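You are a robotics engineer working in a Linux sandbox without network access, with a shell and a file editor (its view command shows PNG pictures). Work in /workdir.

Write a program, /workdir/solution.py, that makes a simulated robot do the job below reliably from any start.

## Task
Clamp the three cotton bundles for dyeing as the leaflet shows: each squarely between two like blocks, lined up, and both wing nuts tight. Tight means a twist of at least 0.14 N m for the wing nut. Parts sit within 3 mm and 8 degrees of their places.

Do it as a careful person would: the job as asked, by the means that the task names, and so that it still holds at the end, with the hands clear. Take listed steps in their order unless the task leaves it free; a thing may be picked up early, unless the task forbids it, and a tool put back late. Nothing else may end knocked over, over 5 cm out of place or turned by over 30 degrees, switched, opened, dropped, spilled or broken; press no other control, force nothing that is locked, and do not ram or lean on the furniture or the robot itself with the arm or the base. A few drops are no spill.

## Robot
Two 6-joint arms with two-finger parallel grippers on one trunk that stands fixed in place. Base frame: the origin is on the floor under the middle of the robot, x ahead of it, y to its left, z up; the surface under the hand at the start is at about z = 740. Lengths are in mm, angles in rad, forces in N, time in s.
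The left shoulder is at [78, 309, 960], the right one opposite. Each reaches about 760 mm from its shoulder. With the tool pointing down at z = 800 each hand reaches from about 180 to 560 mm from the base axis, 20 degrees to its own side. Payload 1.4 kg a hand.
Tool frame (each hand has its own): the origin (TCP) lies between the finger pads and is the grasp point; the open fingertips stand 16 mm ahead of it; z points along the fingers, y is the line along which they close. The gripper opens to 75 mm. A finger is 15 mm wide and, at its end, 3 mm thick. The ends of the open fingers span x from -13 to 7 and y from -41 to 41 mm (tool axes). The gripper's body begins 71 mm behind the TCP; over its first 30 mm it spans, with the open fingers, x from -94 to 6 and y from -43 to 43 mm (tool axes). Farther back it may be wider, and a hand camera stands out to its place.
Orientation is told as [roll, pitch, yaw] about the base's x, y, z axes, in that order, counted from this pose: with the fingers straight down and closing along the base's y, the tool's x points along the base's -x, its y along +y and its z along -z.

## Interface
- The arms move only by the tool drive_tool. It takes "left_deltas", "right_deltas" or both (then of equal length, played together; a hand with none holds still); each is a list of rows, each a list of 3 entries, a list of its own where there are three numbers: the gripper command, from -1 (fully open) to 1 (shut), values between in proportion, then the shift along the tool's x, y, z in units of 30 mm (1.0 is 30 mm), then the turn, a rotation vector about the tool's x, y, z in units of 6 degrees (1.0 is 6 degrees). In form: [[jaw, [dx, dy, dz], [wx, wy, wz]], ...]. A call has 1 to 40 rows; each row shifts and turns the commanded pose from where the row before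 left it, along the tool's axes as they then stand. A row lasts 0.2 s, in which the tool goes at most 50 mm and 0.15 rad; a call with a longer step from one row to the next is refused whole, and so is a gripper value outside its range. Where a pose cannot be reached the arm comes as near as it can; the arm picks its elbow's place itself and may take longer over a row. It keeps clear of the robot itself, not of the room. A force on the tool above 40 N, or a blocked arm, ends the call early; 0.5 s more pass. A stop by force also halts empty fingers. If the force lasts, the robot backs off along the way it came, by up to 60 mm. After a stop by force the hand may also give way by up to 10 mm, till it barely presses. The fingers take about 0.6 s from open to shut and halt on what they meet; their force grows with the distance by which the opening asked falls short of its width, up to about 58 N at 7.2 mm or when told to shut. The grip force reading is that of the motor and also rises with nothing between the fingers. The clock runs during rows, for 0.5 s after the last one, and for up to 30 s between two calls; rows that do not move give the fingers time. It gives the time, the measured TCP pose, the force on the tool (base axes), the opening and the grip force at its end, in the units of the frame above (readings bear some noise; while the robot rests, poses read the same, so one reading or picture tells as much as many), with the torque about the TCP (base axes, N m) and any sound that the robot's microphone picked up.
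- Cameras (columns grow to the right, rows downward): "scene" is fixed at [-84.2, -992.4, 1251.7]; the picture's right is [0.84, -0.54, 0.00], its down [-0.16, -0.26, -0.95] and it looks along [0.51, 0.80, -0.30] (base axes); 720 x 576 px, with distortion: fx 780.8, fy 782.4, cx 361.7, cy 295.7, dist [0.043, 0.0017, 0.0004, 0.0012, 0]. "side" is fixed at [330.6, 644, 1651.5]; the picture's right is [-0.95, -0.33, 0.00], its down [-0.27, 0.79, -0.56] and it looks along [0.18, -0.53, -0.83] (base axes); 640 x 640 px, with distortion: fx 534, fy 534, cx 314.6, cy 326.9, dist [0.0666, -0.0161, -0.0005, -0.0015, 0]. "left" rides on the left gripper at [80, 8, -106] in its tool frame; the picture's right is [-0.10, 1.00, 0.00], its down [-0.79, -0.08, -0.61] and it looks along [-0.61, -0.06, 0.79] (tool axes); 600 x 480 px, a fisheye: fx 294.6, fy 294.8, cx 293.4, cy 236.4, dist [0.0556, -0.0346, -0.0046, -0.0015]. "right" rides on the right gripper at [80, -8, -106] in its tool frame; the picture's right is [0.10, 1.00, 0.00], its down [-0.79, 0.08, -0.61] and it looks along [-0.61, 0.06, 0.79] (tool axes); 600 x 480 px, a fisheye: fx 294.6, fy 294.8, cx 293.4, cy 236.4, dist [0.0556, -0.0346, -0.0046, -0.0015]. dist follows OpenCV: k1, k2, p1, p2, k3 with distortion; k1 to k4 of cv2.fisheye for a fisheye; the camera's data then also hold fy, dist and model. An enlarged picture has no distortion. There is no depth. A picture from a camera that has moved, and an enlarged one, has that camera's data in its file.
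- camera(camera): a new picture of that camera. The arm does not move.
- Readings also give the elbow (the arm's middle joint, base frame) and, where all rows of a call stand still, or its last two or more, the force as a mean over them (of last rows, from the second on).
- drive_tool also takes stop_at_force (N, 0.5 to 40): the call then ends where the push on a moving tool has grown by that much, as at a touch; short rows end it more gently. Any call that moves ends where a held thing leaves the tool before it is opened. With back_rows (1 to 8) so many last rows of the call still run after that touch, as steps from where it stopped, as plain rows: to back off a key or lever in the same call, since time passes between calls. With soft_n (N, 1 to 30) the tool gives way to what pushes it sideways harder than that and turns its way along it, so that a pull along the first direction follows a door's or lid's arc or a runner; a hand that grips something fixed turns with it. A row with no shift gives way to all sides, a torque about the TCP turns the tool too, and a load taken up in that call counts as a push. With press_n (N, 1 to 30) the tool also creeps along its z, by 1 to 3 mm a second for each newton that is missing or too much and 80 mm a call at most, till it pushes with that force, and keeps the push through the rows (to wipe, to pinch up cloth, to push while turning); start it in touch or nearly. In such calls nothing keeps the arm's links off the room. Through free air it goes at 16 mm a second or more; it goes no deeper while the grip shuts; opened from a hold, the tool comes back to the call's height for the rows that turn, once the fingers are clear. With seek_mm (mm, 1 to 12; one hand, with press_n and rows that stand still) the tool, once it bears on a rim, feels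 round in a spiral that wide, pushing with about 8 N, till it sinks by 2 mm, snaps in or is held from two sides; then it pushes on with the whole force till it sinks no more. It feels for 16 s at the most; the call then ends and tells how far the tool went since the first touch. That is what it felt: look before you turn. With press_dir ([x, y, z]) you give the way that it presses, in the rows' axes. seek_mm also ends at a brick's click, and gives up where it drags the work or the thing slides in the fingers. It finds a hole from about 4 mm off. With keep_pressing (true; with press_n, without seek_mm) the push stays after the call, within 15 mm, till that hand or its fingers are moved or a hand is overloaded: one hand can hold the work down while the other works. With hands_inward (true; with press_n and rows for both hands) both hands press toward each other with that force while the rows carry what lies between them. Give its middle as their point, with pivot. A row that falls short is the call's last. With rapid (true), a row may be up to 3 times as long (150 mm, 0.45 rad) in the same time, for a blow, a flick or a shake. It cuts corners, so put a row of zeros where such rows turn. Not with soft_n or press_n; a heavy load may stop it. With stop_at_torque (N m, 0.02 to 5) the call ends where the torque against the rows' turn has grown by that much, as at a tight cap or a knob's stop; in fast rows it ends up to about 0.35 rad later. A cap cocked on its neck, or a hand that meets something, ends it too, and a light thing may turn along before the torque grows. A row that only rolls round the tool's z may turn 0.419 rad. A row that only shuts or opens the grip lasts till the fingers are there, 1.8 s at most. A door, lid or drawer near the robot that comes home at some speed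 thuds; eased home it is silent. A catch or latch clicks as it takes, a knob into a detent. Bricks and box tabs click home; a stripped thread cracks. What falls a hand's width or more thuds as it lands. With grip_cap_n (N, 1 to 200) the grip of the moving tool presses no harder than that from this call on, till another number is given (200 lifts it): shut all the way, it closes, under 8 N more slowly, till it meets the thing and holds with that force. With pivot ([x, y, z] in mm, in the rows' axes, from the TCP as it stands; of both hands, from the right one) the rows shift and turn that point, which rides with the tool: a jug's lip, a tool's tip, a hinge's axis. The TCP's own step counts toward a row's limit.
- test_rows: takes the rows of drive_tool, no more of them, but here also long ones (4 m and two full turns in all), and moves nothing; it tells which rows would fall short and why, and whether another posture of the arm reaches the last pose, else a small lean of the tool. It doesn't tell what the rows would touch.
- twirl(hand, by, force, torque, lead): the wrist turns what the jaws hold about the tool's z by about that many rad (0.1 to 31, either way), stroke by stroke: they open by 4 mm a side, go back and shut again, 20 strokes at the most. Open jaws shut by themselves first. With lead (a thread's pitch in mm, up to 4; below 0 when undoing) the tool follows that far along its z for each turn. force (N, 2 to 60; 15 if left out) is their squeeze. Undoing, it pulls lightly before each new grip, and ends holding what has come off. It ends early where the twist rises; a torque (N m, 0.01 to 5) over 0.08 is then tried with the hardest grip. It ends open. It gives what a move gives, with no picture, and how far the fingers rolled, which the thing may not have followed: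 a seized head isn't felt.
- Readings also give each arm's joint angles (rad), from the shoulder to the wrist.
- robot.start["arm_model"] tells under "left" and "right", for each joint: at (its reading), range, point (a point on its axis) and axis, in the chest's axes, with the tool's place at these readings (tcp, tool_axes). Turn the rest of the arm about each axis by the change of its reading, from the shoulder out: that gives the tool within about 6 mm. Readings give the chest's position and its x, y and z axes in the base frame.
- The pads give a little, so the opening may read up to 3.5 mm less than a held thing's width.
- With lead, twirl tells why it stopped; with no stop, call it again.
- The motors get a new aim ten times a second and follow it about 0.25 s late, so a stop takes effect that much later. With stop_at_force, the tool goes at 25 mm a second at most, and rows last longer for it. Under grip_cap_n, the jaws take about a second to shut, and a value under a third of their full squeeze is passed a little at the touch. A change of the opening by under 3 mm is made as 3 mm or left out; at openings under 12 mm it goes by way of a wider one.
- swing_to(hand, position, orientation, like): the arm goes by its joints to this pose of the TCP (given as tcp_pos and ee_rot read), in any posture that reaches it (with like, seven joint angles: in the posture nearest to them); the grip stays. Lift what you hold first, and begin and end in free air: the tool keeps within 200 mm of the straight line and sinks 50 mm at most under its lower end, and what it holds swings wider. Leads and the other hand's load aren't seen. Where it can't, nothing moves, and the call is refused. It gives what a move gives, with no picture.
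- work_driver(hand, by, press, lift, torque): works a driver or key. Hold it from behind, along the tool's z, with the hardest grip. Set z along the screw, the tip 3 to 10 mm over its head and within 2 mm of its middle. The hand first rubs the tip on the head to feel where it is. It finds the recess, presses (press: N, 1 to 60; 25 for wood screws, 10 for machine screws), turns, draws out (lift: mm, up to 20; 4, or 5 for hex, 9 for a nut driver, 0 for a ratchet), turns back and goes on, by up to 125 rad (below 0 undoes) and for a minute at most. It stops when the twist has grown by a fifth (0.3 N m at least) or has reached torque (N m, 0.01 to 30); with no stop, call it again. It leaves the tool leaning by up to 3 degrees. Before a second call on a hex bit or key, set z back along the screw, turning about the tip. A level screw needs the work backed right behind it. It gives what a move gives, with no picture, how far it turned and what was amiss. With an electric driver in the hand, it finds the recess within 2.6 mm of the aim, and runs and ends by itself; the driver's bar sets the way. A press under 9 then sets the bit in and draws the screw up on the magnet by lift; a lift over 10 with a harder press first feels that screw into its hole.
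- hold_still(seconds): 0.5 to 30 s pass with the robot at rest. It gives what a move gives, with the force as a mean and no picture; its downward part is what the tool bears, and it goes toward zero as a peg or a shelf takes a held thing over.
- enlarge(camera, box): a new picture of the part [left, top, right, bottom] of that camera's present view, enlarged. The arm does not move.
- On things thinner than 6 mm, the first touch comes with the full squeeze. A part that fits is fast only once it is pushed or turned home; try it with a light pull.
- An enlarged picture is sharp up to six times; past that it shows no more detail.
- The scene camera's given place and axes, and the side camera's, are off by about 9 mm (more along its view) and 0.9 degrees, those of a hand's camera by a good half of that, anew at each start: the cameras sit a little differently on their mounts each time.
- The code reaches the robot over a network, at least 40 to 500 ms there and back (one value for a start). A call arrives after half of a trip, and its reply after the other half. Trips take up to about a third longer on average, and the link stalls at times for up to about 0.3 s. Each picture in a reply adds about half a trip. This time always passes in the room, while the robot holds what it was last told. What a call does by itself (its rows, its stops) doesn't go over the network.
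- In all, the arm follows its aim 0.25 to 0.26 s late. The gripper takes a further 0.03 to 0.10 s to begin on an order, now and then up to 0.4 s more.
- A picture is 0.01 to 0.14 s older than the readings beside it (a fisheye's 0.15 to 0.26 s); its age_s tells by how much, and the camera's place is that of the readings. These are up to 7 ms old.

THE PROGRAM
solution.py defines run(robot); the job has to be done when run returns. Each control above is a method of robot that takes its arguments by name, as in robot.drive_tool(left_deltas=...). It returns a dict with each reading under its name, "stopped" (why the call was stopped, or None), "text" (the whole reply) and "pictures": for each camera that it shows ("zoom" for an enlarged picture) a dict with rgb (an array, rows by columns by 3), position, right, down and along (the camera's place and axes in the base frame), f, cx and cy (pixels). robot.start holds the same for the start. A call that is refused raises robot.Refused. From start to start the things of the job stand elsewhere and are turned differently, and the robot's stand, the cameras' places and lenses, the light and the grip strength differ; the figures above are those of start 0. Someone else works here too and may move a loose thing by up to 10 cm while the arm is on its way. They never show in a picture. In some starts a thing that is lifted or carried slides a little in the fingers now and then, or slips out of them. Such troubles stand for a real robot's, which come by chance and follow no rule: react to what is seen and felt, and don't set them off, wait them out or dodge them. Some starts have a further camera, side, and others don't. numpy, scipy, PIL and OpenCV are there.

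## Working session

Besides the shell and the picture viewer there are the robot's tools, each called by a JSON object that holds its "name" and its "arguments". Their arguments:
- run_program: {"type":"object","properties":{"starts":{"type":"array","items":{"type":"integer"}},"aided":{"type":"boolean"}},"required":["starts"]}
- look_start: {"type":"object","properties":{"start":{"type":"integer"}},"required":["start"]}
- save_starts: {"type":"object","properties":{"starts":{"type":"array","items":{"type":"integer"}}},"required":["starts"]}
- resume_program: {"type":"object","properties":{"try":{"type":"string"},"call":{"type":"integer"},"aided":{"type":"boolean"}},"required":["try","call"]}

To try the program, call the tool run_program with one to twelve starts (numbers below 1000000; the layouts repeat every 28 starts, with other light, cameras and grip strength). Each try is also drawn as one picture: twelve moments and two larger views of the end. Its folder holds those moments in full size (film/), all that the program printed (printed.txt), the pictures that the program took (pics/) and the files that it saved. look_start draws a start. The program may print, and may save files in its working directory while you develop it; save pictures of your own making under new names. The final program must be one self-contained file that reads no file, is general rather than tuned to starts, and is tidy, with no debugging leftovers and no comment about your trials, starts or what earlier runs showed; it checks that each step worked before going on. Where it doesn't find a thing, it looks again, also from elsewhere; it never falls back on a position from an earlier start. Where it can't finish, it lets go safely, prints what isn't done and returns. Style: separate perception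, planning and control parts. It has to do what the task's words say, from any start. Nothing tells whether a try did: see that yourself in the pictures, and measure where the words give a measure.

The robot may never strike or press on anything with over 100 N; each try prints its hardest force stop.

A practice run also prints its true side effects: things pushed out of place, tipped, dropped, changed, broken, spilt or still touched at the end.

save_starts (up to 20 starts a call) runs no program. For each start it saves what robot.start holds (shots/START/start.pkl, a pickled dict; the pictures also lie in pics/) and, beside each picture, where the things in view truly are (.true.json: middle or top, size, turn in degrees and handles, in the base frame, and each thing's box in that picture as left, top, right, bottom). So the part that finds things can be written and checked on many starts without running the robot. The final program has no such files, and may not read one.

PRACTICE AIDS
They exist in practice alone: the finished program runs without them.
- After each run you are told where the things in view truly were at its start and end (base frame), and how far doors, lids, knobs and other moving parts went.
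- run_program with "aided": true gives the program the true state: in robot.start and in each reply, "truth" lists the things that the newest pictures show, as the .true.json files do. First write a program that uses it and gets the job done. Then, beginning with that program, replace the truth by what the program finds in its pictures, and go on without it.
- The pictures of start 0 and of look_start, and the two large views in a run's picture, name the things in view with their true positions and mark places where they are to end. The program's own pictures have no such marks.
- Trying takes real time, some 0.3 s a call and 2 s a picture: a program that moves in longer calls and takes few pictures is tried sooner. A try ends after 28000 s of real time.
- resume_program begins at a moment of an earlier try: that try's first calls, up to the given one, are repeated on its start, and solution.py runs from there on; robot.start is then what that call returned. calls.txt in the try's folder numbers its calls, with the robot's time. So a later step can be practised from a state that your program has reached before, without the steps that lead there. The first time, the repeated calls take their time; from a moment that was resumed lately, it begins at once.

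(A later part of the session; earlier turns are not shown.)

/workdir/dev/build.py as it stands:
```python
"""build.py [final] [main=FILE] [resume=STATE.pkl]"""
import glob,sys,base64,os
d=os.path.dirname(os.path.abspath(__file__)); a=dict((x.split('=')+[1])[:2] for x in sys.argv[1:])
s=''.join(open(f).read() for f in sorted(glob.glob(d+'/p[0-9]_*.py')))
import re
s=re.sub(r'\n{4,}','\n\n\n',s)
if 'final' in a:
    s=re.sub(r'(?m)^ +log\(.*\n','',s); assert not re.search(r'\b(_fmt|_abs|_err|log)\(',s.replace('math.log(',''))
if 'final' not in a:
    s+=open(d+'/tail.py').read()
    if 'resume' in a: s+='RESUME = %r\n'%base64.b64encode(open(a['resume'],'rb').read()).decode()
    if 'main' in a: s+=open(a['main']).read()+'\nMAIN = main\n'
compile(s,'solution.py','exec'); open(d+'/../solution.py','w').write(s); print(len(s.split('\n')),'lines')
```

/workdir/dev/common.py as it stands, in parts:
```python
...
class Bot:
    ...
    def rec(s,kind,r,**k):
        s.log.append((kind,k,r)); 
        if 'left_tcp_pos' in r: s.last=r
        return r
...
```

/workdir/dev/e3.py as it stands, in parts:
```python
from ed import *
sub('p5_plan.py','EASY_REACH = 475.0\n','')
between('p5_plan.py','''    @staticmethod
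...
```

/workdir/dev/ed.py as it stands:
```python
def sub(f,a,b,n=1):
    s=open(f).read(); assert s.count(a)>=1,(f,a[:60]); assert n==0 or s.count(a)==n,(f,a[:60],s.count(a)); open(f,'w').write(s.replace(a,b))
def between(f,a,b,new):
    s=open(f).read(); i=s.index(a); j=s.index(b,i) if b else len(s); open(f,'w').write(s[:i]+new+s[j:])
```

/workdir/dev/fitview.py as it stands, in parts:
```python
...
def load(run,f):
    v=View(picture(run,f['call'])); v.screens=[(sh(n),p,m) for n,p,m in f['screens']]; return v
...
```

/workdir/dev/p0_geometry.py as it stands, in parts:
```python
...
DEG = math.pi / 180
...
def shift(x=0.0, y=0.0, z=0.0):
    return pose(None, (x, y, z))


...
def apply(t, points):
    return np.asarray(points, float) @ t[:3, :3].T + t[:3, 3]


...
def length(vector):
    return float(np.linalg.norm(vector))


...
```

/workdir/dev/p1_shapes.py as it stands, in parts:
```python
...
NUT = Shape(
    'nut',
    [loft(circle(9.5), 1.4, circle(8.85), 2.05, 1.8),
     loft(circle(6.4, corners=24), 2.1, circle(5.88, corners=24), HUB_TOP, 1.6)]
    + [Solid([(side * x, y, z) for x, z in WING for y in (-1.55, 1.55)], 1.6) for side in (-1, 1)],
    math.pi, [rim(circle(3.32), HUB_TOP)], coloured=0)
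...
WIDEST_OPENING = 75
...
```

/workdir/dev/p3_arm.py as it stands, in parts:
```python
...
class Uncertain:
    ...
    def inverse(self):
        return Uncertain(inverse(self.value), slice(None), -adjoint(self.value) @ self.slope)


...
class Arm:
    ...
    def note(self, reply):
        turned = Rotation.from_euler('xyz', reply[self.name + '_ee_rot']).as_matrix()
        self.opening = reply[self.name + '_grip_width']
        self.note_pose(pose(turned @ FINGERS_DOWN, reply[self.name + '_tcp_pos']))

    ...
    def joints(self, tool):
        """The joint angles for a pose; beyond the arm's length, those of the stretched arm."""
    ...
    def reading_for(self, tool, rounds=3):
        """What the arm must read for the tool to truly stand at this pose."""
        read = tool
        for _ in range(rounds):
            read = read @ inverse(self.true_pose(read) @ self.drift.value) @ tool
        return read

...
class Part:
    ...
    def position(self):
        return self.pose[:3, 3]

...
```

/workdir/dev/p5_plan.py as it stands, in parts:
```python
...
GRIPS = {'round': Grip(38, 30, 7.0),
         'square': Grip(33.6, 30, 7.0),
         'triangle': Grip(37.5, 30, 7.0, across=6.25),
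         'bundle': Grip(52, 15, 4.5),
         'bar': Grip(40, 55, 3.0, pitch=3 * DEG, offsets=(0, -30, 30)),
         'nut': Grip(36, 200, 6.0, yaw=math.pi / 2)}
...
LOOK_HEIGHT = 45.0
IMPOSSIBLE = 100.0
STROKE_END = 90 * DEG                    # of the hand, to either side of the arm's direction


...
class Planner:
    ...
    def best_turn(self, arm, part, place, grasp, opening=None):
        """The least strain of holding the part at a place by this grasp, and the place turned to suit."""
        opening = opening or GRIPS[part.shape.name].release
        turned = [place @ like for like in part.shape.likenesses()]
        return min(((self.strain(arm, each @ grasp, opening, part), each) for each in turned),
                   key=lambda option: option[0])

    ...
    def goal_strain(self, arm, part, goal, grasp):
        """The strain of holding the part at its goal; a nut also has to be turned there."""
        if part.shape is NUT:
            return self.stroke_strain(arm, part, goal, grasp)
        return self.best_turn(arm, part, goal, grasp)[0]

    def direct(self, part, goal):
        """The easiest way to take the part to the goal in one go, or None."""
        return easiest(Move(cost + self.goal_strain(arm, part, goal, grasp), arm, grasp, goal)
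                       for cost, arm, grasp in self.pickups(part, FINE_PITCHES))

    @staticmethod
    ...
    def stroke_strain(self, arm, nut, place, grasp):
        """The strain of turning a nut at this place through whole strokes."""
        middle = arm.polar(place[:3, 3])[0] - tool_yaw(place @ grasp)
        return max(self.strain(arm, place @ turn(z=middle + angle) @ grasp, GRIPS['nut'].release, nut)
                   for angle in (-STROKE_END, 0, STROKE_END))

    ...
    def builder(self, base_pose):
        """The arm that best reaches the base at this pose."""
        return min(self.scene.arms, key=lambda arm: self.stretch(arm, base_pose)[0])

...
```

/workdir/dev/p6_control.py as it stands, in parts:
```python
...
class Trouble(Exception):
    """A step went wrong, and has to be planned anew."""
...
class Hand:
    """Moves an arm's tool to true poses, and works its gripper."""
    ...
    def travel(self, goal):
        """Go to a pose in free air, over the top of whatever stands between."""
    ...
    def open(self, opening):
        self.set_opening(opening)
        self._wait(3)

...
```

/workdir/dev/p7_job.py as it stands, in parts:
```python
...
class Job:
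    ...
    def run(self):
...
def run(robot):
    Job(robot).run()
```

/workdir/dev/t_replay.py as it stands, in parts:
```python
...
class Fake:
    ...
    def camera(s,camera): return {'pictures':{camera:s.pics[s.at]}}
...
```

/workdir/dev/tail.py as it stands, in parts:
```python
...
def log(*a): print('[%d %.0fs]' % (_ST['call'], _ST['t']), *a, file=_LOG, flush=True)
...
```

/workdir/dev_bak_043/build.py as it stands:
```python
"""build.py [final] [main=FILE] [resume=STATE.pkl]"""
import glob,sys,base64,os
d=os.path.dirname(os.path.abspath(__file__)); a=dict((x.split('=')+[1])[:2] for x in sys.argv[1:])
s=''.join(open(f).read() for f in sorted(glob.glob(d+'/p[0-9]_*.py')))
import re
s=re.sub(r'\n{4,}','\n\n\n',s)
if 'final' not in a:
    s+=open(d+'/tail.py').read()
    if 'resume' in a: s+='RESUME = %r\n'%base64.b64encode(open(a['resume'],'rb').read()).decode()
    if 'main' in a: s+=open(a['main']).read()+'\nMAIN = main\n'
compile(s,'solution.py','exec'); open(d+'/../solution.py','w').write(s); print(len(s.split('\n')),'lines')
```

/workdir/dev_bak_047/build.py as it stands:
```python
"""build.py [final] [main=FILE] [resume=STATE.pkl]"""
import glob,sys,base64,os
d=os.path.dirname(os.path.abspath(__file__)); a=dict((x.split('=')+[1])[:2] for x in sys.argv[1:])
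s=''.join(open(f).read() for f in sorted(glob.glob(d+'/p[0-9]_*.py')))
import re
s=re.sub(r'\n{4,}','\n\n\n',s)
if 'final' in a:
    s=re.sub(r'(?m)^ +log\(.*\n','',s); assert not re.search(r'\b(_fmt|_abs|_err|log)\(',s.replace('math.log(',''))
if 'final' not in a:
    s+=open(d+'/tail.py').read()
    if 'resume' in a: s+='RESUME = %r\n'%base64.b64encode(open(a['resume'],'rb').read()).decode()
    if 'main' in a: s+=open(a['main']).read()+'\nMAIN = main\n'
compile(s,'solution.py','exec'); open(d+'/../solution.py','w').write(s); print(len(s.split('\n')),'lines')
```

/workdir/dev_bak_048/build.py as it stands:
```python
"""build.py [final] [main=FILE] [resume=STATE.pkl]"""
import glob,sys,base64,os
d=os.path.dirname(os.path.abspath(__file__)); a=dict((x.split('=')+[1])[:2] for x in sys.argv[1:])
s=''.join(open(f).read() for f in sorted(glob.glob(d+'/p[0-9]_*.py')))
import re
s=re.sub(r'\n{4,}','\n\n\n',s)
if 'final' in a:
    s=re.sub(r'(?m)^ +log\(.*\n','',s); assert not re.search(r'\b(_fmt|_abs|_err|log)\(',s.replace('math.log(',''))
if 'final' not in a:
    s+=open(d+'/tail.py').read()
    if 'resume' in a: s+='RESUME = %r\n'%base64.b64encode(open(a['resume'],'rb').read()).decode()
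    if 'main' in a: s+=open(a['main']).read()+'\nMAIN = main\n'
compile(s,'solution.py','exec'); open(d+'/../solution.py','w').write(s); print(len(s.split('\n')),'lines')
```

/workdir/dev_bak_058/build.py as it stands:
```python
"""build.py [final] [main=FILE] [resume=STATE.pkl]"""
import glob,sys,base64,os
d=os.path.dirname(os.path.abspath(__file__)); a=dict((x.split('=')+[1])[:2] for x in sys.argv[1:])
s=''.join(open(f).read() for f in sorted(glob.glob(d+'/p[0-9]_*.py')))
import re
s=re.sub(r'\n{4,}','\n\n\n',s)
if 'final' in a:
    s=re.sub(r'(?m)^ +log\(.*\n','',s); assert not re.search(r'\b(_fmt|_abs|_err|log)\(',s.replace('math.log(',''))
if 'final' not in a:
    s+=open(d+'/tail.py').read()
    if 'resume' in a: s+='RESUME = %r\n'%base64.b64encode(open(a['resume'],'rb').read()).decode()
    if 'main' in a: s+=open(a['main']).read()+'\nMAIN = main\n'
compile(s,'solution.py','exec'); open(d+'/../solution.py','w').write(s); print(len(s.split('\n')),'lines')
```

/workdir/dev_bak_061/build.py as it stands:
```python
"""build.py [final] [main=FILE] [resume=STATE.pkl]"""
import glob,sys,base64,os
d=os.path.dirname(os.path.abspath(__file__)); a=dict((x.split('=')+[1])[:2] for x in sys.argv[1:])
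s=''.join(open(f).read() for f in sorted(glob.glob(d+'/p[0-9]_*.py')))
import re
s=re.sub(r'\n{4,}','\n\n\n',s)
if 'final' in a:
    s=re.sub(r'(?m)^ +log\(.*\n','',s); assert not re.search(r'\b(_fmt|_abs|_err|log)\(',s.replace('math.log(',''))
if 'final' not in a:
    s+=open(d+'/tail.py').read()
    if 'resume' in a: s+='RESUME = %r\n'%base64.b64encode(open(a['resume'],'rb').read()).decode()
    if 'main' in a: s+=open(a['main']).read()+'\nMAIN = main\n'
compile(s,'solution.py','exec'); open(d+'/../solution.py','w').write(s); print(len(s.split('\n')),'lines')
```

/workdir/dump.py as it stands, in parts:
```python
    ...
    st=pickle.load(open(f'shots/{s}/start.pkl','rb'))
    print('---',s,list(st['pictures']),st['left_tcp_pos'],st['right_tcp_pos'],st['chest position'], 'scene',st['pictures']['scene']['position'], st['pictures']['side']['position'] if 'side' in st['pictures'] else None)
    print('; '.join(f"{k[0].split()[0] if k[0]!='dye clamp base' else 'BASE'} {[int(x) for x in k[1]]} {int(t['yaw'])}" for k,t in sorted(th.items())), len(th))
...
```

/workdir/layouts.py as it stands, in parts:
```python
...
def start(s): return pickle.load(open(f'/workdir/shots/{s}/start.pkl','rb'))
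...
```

```bash
cd /workdir; grep -E "VERDICT" runs/062_start223/log.txt | cut -c1-200; awk -F'[][ ]' '$2>=325 && $2<=480' runs/062_start223/log.txt | grep -E "TROUBLE|CHECK|> |watch" | cut -c1-110 | head -60; awk -F'[][ ]' '$2>=349 && $2<=354' runs/062_start223/log.txt | grep drive | cut -c1-200
```

```text
[310 576s] VERDICT ro(1 -0|-0) sq(-0 1|0) tr(-1 -0|-0) bu(1 -0|0) bu(-0 1|0) bu(-1 0|0) ro(-1 0|-0) sq(0 0|0) tr(-0 1|-0)
[368 687s] VERDICT ro(1 -0|-0) sq(-0 1|0) tr(-1 -0|-0) bu(1 -0|0) bu(-0 1|0) bu(-1 0|0) ro(-1 0|-0) sq(0 0|0) tr(-0 1|-0)
[426 792s] VERDICT ro(1 -0|-0) sq(-0 1|0) tr(-1 -0|-0) bu(1 -0|0) bu(-0 1|0) bu(-1 0|0) ro(1 -0|-0) sq(0 0|0) tr(-0 1|-0)
[440 811s] VERDICT ro(1 -0|-0) sq(-0 1|0) tr(-1 -0|-0) bu(1 -0|0) bu(-0 1|0) bu(-1 0|0) ro(1 -0|-0) sq(0 0|0) tr(-0 1|-0)
[548 1006s] VERDICT ro(1 -1|-0) sq(-1 -0|0) tr(-2 -1|-0) bu(1 -0|0) bu(-1 1|0) bu(-1 -1|0) ro(-0 -1|-0) sq(-1 -1|0) tr(-1 -0|-0) ba(0 -1|0)
[577 1058s] VERDICT ro(1 -0|-0) sq(-0 1|0) tr(-1 -0|-0) bu(1 -0|0) bu(-0 1|0) bu(-0 -1|0) ro(1 -0|-0) sq(0 -1|0) tr(0 0|-0) ba(1 -1|0) nu(0 0|832)
[592 1086s] VERDICT ro(1 -0|-0) sq(-0 1|0) tr(-1 -0|-0) bu(1 -0|0) bu(-0 1|0) bu(-1 0|0) ro(-1 0|-0) sq(0 0|0) tr(-0 1|-0) ba(1 -1|0) nu(-1 0|832) nu(0 1|832)
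[729 1396s] VERDICT ro(0 -1|-0) sq(-1 1|0) tr(-1 -0|-0) bu(-0 0|0) bu(-1 1|0) bu(-1 -1|-1) ro(-1 -0|-0) sq(-1 -0|0) tr(-1 1|-0) ba(0 0|0) nu(-0 0|826) nu(-1 -0|832)
[860 1697s] VERDICT ro(1 -0|0) sq(-0 1|0) tr(0 1|-0) bu(1 -0|0) bu(-0 1|0) bu(-0 1|0) ro(-0 0|-0) sq(0 0|0) tr(0 3|-0) ba(1 0|0) nu(-0 -0|826) nu(1 1|826)
[329 612s]   watch [-0.8  0.6  3.2] [-0.9  0.3  8.3] 1) true (-0.9 -0.4 93.0 yaw 180.0 tilt 0.0) 1
[335 621s]   watch [ 0.2 -0.7 -2.6] [ 0.  -1.2  5.4] .8) true (0.4 -0.9 89.0 yaw 180.0 tilt 0.0) 2
[341 636s]   watch [-0.3 -0.  -6.8] [-0.4 -1.6  0.8] 7) true (-0.6 -1.3 84.0 yaw 180.0 tilt 0.0) 2
[347 645s]   watch [ 0.5 -0.6 -5.2] [ 0.4 -1.2  1. ] .4) true (0.4 -0.9 85.0 yaw 180.0 tilt 0.0) 2
[353 661s]   watch [ -0.    0.  -13.1] [-0.2  1.1 -2.9] 2.2) true (0.0 0.0 80.0 yaw 180.0 tilt 0.0) 2
[353 661s] TROUBLE in fit_bar the arm is too short for that
[353 661s] TROUBLE in fill the arm is too short for that
[353 661s] > recover
[353 661s] > set_down bar9 
[360 674s] CHECKPOINT fill bar
[360 674s] > take bar9 right
[368 687s] > fit_bar bar9 bar
[375 704s]   watch [-0.9 -0.5 23.2] [-0.9 -0.  25.8] ) true (-0.9 -0.4 111.0 yaw 180.0 tilt 0.0) 1
[381 714s]   watch [ 1.  -1.3  4.3] [ 0.9 -1.3 11.1] .5) true (0.7 -1.9 95.0 yaw 180.0 tilt 0.0) 2
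[387 723s]   watch [-1.4  1.   1. ] [-1.4  0.6  5.4] .0) true (-1.3 0.6 90.0 yaw 180.0 tilt 0.0) 2
[393 732s]   watch [0.9 0.2 6. ] [ 0.9  0.5 11.4] 1.2) true (0.0 0.0 95.0 yaw 180.0 tilt 0.0) 2
[399 741s]   watch [-0.9 -0.5 -6.3] [-1.  -0.8  0.6] 5) true (-0.6 -1.3 84.0 yaw 180.0 tilt 0.0) 2
[405 750s]   watch [ 0.1 -0.5 -5.3] [-0.  -2.   0.8] .4) true (0.7 -1.9 85.0 yaw 180.0 tilt 0.0) 2
[411 766s]   watch [  0.7  -0.7 -10.7] [ 0.5 -1.6  0.7] .5) true (0.7 -1.9 82.0 yaw 180.0 tilt 0.0) 3
[411 766s] TROUBLE in fit_bar the arm is too short for that
[411 766s] TROUBLE in fill the arm is too short for that
[411 766s] > recover
[411 766s] > set_down bar9 
[418 779s] CHECKPOINT fill bar
[418 779s] > take bar9 right
[426 792s] > fit_bar bar9 bar
[426 792s] TROUBLE in fit_bar the arm is too short for that
[426 792s] TROUBLE in fill the arm is too short for that
[426 792s] > recover
[426 792s] > set_down bar9 
[433 802s] CHECKPOINT fill bar
[433 802s] > take bar9 right
[440 811s] > fit_bar bar9 bar
[447 828s]   watch [ 1.2 -2.7 27.2] [ 0.9 -1.8 15. ] 7) true (2.4 -3.3 108.0 yaw 180.0 tilt 0.0) 3
[453 838s]   watch [ 1.5 -0.4  5. ] [ 1.5 -2.2 10. ] .1) true (2.1 -2.4 94.0 yaw 180.0 tilt 0.0) 1
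[459 847s]   watch [0.1 0.1 4.3] [-0.   0.  10.6] .4) true (0.4 -0.9 94.0 yaw 180.0 tilt 0.0) 2
[465 856s]   watch [-0.  -0.2 -5.4] [-0.1 -0.3  2. ] .6) true (0.4 -0.9 85.0 yaw 180.0 tilt 0.0) 2
[471 865s]   watch [ 0.8 -0.5 -5. ] [ 0.8 -1.   0.8] .3) true (1.7 -1.5 85.0 yaw 180.0 tilt 0.0) 2
[477 880s]   watch [  0.9  -0.6 -10.4] [ 0.6 -1.8  0.8] 5) true (-0.2 -2.2 82.0 yaw 180.0 tilt 0.0) 3
[351 661s] drive_tool left 24  [241.2, 132.5, 979.5] F [0.39, 0.86, -0.1] T [0.0, -0.02, 0.02] w 75.0 0.0 J 1.04 -0.45 0.00 2.27 0.85 2.20 0.87 
[354 666s] drive_tool right 20  [554.2, -191.0, 812.6] F [-0.89, 0.09, -0.64] T [-0.05, -0.01, -0.03] w 39.1 56.7 J 0.17 0.98 0.00 1.03 1.01 1.18 -1.34 
```

```bash
cd /workdir; awk -F'[][ ]' '$2>=18 && $2<=40' runs/062_start199/log.txt | grep -E "drive|TROUBLE|> |base 10" | cut -c1-210 | head -40
```

```text
[19 59s] drive_tool right 18  [446.7, -400.8, 931.2] F [1.02, -0.09, 0.61] T [-0.02, 0.05, 0.0] w 74.9 0.0 J -0.27 0.45 0.00 1.46 1.00 1.57 0.11 
[21 65s] drive_tool left 11  [416.9, 377.2, 848.9] F [0.63, 0.19, 0.18] T [0.01, 0.0, 0.01] w 39.9 0.0 J -0.22 0.55 0.00 1.63 0.89 1.60 0.14 
[22 65s]   measure #65 base 10 OK sup 0.94 shown 1.00 d 266 (-0.0 0.4 0.6|0.5 -0.1 0.1) err [ 0.4 -0.5  0.1] -0.5
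[23 71s] drive_tool left 6  [418.3, 377.4, 807.5] F [0.03, 0.29, 0.96] T [-0.06, -0.04, 0.05] w 39.9 0.1 J -0.22 0.63 0.00 1.69 0.76 1.60 0.14 
[24 74s] drive_tool left 6 {'grip_cap_n': 55} [418.1, 377.3, 807.3] F [0.35, 0.35, 1.79] T [-0.1, -0.03, -0.03] w 5.0 51.9 J -0.22 0.63 0.00 1.69 0.76 1.60 0.14 
[25 78s] drive_tool left 12  [379.1, 398.1, 806.0] F [5.51, -2.55, 14.04] T [0.35, 0.15, 0.01] w 5.0 52.1 J -0.31 0.46 0.00 1.97 0.57 1.57 0.07 
[25 78s] TROUBLE in slide_base the arm did not get there
[25 78s] > recover
[26 79s] drive_tool left 3  [362.1, 396.6, 802.2] F [0.23, -0.82, 2.4] T [0.0, -0.05, 0.0] w 19.1 0.1 J -0.31 0.47 0.00 1.98 0.62 1.58 0.05 
[27 84s] drive_tool left 11  [415.1, 377.6, 848.1] F [-1.31, 0.01, -0.06] T [0.02, 0.0, 0.06] w 39.9 0.0 J -0.22 0.57 0.00 1.61 0.92 1.60 0.14 
[28 84s]   measure #68 base 10 FAIL sup 0.39 shown 0.99 d 262 (-2.0 17.2 1.1|0.2 -0.2 1.8) 
[28 84s]   adopt #75 base 10 OK sup 0.72 shown 1.00 d 245 (-6.4 -2.3 0.9|-0.2 0.3 0.2) err [ 0.3 -1.1  0. ] 0.3
[28 84s] TROUBLE in slide_base the base has moved
[28 84s] > recover
[29 92s] drive_tool left 10  [382.9, 394.4, 849.2] F [-0.22, 0.15, 0.62] T [0.03, 0.03, 0.05] w 39.9 0.0 J -0.28 0.45 0.00 1.79 0.84 1.60 0.12 
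[30 92s]   measure #76 base 10 OK sup 0.93 shown 1.00 d 265 (0.2 0.2 -0.1|0.1 -0.1 -0.0) err [ 0.2 -1.   0. ] 0.3
[31 97s] drive_tool left 6  [383.1, 393.6, 805.7] F [-0.49, -0.15, 0.45] T [0.02, 0.05, 0.02] w 39.9 0.1 J -0.28 0.54 0.00 1.86 0.69 1.60 0.11 
[32 99s] drive_tool left 6 {'grip_cap_n': 55} [383.0, 393.6, 805.3] F [-0.3, 0.0, 0.82] T [0.04, -0.09, -0.03] w 5.0 52.3 J -0.28 0.54 0.00 1.86 0.69 1.59 0.11 
[33 102s] drive_tool left 7  [367.8, 410.7, 805.1] F [3.52, -1.89, 6.05] T [0.29, 0.22, 0.04] w 5.0 52.0 J -0.35 0.50 0.00 1.92 0.65 1.58 0.05 
[34 104s] drive_tool left 3  [367.4, 410.3, 805.2] F [0.94, -0.17, 0.17] T [0.01, 0.0, 0.02] w 39.9 0.1 J -0.35 0.50 0.00 1.92 0.65 1.58 0.06 
[35 107s] drive_tool left 8  [366.1, 410.5, 868.4] F [-0.26, -0.47, -0.88] T [-0.03, 0.0, -0.03] w 39.9 0.0 J -0.34 0.39 0.00 1.80 0.89 1.59 0.04 
[36 107s]   measure #83 base 10 OK sup 0.92 shown 1.00 d 284 (-7.6 -4.6 0.4|0.3 -0.3 1.0) err [-1.2  1.5  0.1] 0.4
[36 107s] > take round3 left
[37 115s] drive_tool left 15  [514.3, 542.7, 808.4] F [2.06, 1.67, 0.12] T [0.01, 0.06, -0.01] w 60.1 0.1 J -0.48 1.04 0.00 0.93 0.91 1.58 -0.04 
[39 118s] drive_tool left 6  [517.4, 540.7, 767.4] F [-0.58, -0.07, 0.72] T [-0.02, 0.04, 0.02] w 60.1 0.0 J -0.48 1.09 0.00 1.00 0.78 1.57 -0.04 
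[40 122s] drive_tool left 6 {'grip_cap_n': 30} [517.8, 540.5, 766.7] F [-0.6, -0.17, 0.32] T [0.02, 0.01, -0.04] w 36.6 31.1 J -0.48 1.09 0.00 1.01 0.77 1.57 -0.04 
```

```bash
cd /workdir/dev; export OMP_NUM_THREADS=1 OPENBLAS_NUM_THREADS=1; python - <<'E'
from ed import *
sub('p5_plan.py','''        """The strain of holding the part at its goal; a nut also has to be turned there."""
        if part.shape is NUT:
            return self.stroke_strain(arm, part, goal, grasp)
        return self.best_turn(arm, part, goal, grasp)[0]
''','''        """The strain of holding the part at its goal; a nut also has to be turned there.

        The arm that is farther from the base is only used where it has reach to spare for lining the part up.
        """
        if part.shape is NUT:
            return self.stroke_strain(arm, part, goal, grasp)
        strain, turned = self.best_turn(arm, part, goal, grasp)
        stretched = strain < IMPOSSIBLE and arm.joints(arm.reading_for(shift(z=30) @ turned @ grasp))[2] < EASY_ELBOW
        return IMPOSSIBLE if stretched and arm is not self.builder(self.scene.base.pose) else strain
''')
sub('p5_plan.py',"IMPOSSIBLE = 100.0\n","IMPOSSIBLE = 100.0\nEASY_ELBOW = 0.6                         # a straighter arm follows small corrections poorly\n")
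E
python build.py; timeout 570 python t_plan.py | sed 's/stretch//; s/ roll8.//g' | cut -c1-150
```

```text
2407 lines
0  51 -> [-60  40] 0 [] left left | HOOK bar~r[-130  -40] el0.69 tilt36(0s) bar>r[480   0]165(1s) moves 6 7s
1  98 -> [-120   20] 0 ['bundle', 'bundle'] right right | HOOK bar~l[-40   0] el0.66 tilt11(0s) bar>l[320 120]90(1s) moves 8 11s
2  83 -> [-80   0] -40 [] left left | HOOK bar~l[-170    0] el0.49 tilt45(30s) moves 4 37s
3  34 -> [-60  20] 0 [] left left | HOOK bar~l[-150  119] el0.68 tilt36(1s) moves 5 5s
4  52 -> [-60  20] -12 [] right left | press bundle~l[-180  140] el0.52 tilt48(15s) HOOK bar~l[-160    0] el0.67 tilt42(8s) moves 4 27s
5  -88 left | moves 0 3s
6  -20 left | press bar~l[ -90 -300] el0.62 tilt14(2s) bar>r[400   0]119(1s) moves 5 7s
7  -58 left | moves 1 3s
8  54 -> [-59   0] -24 [] right left | HOOK bar~r[-119   40] el0.68 tilt26(1s) moves 1 5s
9  -58 left | moves 0 3s
10  24 -> [-19  20] -11 [] left left | press bar~l[-170  300] el0.71 tilt24(4s) moves 5 13s
11  32 -> [19 20] 40 [] left left | moves 1 4s
12  105 -> [-100   39] -12 ['triangle'] right left | moves 3 6s
13  26 -> [20 20] -12 [] left left | moves 0 4s
14  46 -> [-60   0] -12 ['bundle'] left left | HOOK bar~r[-90 -40] el0.69 tilt29(9s) moves 2 14s
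15  52 -> [-60  20] -12 [] right left | HOOK bar~l[-70  19] el0.68 tilt21(0s) moves 4 5s
16  -5 left | moves 0 3s
17  43 -> [-40   0] -11 [] left left | press square~l[-140  -80] el0.66 tilt33(0s) HOOK bar~l[-120   60] el0.65 tilt29(1s) moves 6 6s
18  95 -> [-60   0] -39 [] right left | press bar~l[-80 180] el0.73 tilt18(2s) moves 4 7s
19  0 -> [-20   0] 0 [] left left | HOOK bar~l[-100  -80] el0.65 tilt39(9s) moves 4 14s
20  70 -> [ 0 59] -40 [] left left | HOOK bar~l[-50   0] el0.68 tilt29(6s) moves 3 11s
21  -24 left | moves 0 3s
22  -40 left | HOOK bar~l[-40  20] el0.66 tilt18(1s) moves 3 3s
23  107 -> [-100  -80] 54 ['nut'] left left | moves 1 4s
24  103 -> [-40 100] -54 ['round'] left left | HOOK bar~l[-110   39] el0.60 tilt42(11s) moves 6 18s
25  115 -> [-100   60] -12 ['round', 'round'] right left | press square~l[-160  -40] el0.69 tilt36(0s) HOOK bar~l[-110   20] el0.62 tilt29(1s) moves 6
26  16 -> [-20  40] 24 ['triangle'] left left | moves 1 5s
27  58 -> [-60  19] -12 ['bundle'] right left | HOOK bar~r[-90 -40] el0.72 tilt33(3s) bar>r[320   0]90(1s) moves 5 10s
```

```bash
cd /workdir; for d in runs/0[3-6]*; do f=$d/log.txt; [ -f $f ] || continue; grep -E "drive_tool.*left the tool" $f | while read l; do c=$(echo "$l" | sed 's/^\[\([0-9]*\).*/\1/'); ctx=$(awk -F'[][ ]' -v c=$c '$2<c' $f | grep -E "> (take|set_down|insert|fit_bar|start_nut)|CHECKPOINT (tighten|slide|draw)" | tail -1 | cut -d' ' -f3-); echo "$(basename $d) $c | $ctx | $(echo "$l" | grep -oE '[0-9]+  \[[^]]*\]' | head -1) $(echo "$l" | grep -oE 'row [0-9]+') | $(head -c 60 $d/printed.txt | head -1)"; done; done | cut -c1-170
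```

```text
031_start5 637 |  | 4  [409.0, 241.6, 834.4] row 3
row 3 | calls 656 sim 1345.3 cpu 3 missing []
037_start0 277 | > set_down bar9  | 30  [524.7, -110.6, 802.1] row 9
row 9 | calls 679 sim 1444.1 cpu 163 missing []
046_start54 151 | > take bundle6 left | 6  [415.3, -71.5, 805.1] row 6
row 6 | The three bundles are clamped and both wing nuts are tight.
047_start57 281 | > take square4 left | 6  [478.0, 555.3, 802.4] row 5
row 5 | The three bundles are clamped and both wing nuts are tight.
048_start57 439 | > take bar9 right | 6  [314.2, 90.6, 808.2] row 6
row 6 | The three bundles are clamped and both wing nuts are tight.
048_start57 470 | > fit_bar bar9 bar | 20  [322.4, 51.0, 864.1] row 4
row 4 | The three bundles are clamped and both wing nuts are tight.
048_start66 61 | > take square1 left | 6  [431.1, 564.0, 810.0] row 6
row 6 | The three bundles are clamped and both wing nuts are tight.
048_start66 246 | > set_down square4  | 14  [441.6, 546.2, 824.5] row 11
row 11 | The three bundles are clamped and both wing nuts are tight.
058_start139 339 | > insert triangle2 upper triangle block | 20  [395.2, 477.6, 876.6] row 4
row 4 | The three bundles are clamped and both wing nuts are tight.
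059_start153 343 | > take bar9 left | 6  [574.8, 222.6, 803.5] row 6
row 6 | The three bundles are clamped and both wing nuts are tight.
059_start158 394 | > fit_bar bar9 bar | 35  [452.6, 168.0, 882.5] row 32
row 32 | Stopped: stopped in row 32 (left hand): the held thing left 
062_start221 259 | > take square4 left | 6  [677.3, 494.2, 816.5] row 5
row 5 | The three bundles are clamped and both wing nuts are tight.
062_start221 356 | > take bar9 left | 6  [584.5, 171.2, 801.5] row 4
row 4 | The three bundles are clamped and both wing nuts are tight.
```

```bash
cd /workdir; ls runs/059_start158 runs/059_start158/film | head -60 | tr '\n' ' '; awk -F'[][ ]' '$2>=386' runs/059_start158/log.txt | grep -E "drive|TROUBLE|> |VERD" | cut -c1-200 | head -20; python - <<'E'
import pickle
T=pickle.load(open('runs/059_start158/truths.pkl','rb'))
c,t=T[-1]
for x in t:
    if any(k in x['name'] for k in('bar','base')): print(c,x)
E
```

```text
runs/059_start158: calls.txt film film.png fits.pkl log.txt pics printed.txt solution.py state_0019.pkl state_0027.pkl state_0056.pkl state_0085.pkl state_0106.pkl state_0119.pkl state_0145.pkl state_0148.pkl state_0161.pkl state_0180.pkl state_0193.pkl state_0216.pkl state_0235.pkl state_0255.pkl state_0274.pkl state_0299.pkl state_0322.pkl state_0331.pkl state_0332.pkl state_0344.pkl state_0351.pkl state_0352.pkl state_0364.pkl state_0374.pkl state_0384.pkl state_0397.pkl truths.pkl  runs/059_start158/film: 00_0s.png 01_30s.png 02_70s.png 03_102s.png 04_149s.png 05_193s.png 06_277s.png 07_356s.png 08_493s.png 09_610s.png 10_785s.png 11_801s.png [387 777s] drive_tool left 5  [590.4, 244.9, 814.8] F [-1.38, -0.19, 0.05] T [0.01, 0.01, -0.01] w 63.2 0.0 
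[389 781s] drive_tool left 6  [590.9, 245.5, 768.3] F [-2.82, 0.32, 0.39] T [-0.03, 0.03, 0.03] w 63.2 0.0 
[390 783s] drive_tool left 6 {'grip_cap_n': 55} [590.8, 246.0, 768.2] F [3.29, 0.01, 2.4] T [0.15, 0.11, -0.04] w 39.4 49.7 
[391 784s] drive_tool left 6  [589.7, 244.5, 809.8] F [-1.14, 0.28, -1.9] T [-0.04, 0.02, 0.03] w 39.4 49.9 
[393 784s] VERDICT ro(-0 -1|-0) sq(1 0|-1) tr(1 -0|0) bu(1 1|0) bu(0 -1|0) bu(-0 -1|0) ro(0 1|0) sq(1 -1|0) tr(-0 0|0)
[393 784s] > fit_bar bar9 bar
[394 792s] drive_tool left 35  [452.6, 168.0, 882.5] F [1.6, -1.6, 0.4] T [0.0, -0.04, 0.02] w 0.0 38.5 stopped in row 32 (left hand): the held thing left the tool; the commanded pose is now the measu
[394 792s] TROUBLE in fit_bar stopped in row 32 (left hand): the held thing left the tool; the commanded pose is now the measured one
[394 792s] TROUBLE in fill stopped in row 32 (left hand): the held thing left the tool; the commanded pose is now the measured one
[395 793s] drive_tool left 3  [452.3, 168.1, 882.0] F [-0.2, 0.17, -0.24] T [0.01, -0.02, 0.0] w 14.0 0.1 
[396 800s] drive_tool left 28  [315.4, 431.8, 941.2] F [0.25, 0.43, 0.52] T [-0.01, 0.01, 0.0] w 14.0 0.0 
[397 801s] drive_tool right 5  [325.2, -432.0, 941.6] F [-0.01, 0.29, 0.63] T [0.0, 0.05, -0.01] w 74.5 0.1 
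[398 801s] VERDICT ro(-0 -1|-0) sq(1 0|-1) tr(-0 -1|0) bu(1 1|0) bu(0 -1|0) bu(-0 -2|0) ro(0 1|0) sq(1 -1|0) tr(0 -1|0)
398 {'name': 'dye clamp base', 'centre': [446.0, 174.0, 784.0], 'size': [300.0, 72.0, 88.0], 'yaw': -101.0, 'tilt': 0, 'foot_top_z': [740.0, 827.0]}
398 {'name': 'clamp bar', 'centre': [536.0, 154.0, 746.0], 'size': [300.0, 40.0, 12.0], 'yaw': -94.0, 'tilt': 180, 'foot_top_z': [740.0, 752.0]}
```

View /workdir/runs/059_start158/film.png

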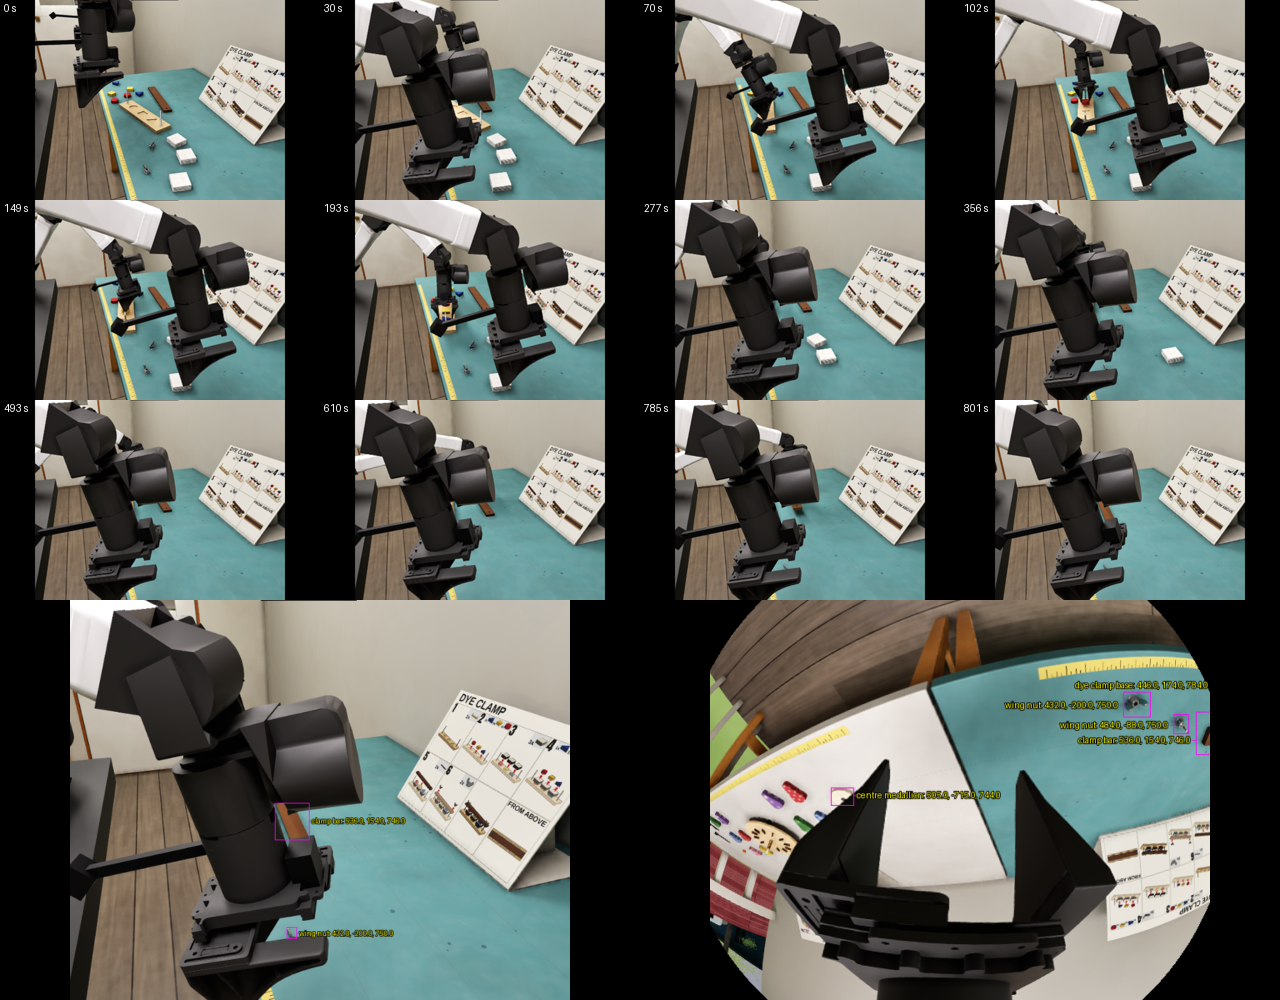

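```bash
cd /workdir/dev; cat > m_drop.py <<'E'
import random as _random
DROP_P = 0.5
def main(job):
    px = job.scene.robot
    rng = _random.Random(int(px.start['left_tcp_pos'][0] * 10 + px.start['right_tcp_pos'][1] * 1000))
    tried = set(); send = Hand._send; travel = Hand.travel; flag = {}
    def trav(self, goal):
        held = [p for p in job.scene.parts if p.holder is self.arm]
        if held and held[0] not in tried:
            tried.add(held[0])
            if rng.random() < DROP_P: flag['part'] = held[0]
        try: return travel(self, goal)
        finally: flag.clear()
    def snd(self, twists, **o):
        twists = list(twists)
        if 'part' not in flag or len(twists) < 6: return send(self, twists, **o)
        part = flag.pop('part'); k = rng.randint(1, len(twists) - 3)
        jaw = 1 - 2 * (GRIPS[part.shape.name].width + 4) / WIDEST_OPENING
        rows = [[self.jaw if i < k else jaw, (t[:3] / 30).tolist(), (t[3:] / (6 * DEG)).tolist()] for i, t in enumerate(twists[:k + 2])]
        self.arm.note(px.drive_tool(**{self.arm.name + '_deltas': rows}))
        self.jaw = 1.0; send(self, np.zeros((5, 6)))
        T = (px.camera(camera=self.arm.name).get('truth') or []); T = T['things'] if isinstance(T, dict) else T
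        c = [t for t in T if part.shape.name in t['name'].split()]
        t = min(c, key=lambda t: length((np.array(t['centre']) - part.position)[:2])) if c else None
        msg = 'DROP %s%d row %d/%d at %s base %s -> %s' % (part.shape.name, job.scene.parts.index(part), k, len(twists), part.position.astype(int), apply(inverse(job.base.pose), part.position)[:2].astype(int), t and (np.array(t['centre']).astype(int), t['tilt']))
        log(msg)
        if t is None or 3 < t['tilt'] < 177 or t['foot_top_z'][0] > 742 or part.shape is NUT and t['tilt'] > 3: print(_ST['call'], msg.replace('array', ''))
        raise Trouble('dropped')
    Hand.travel = trav; Hand._send = snd
    job.tighten = lambda slot: True
    job.run()
E
python build.py main=m_drop.py
```

```text
2440 lines
```

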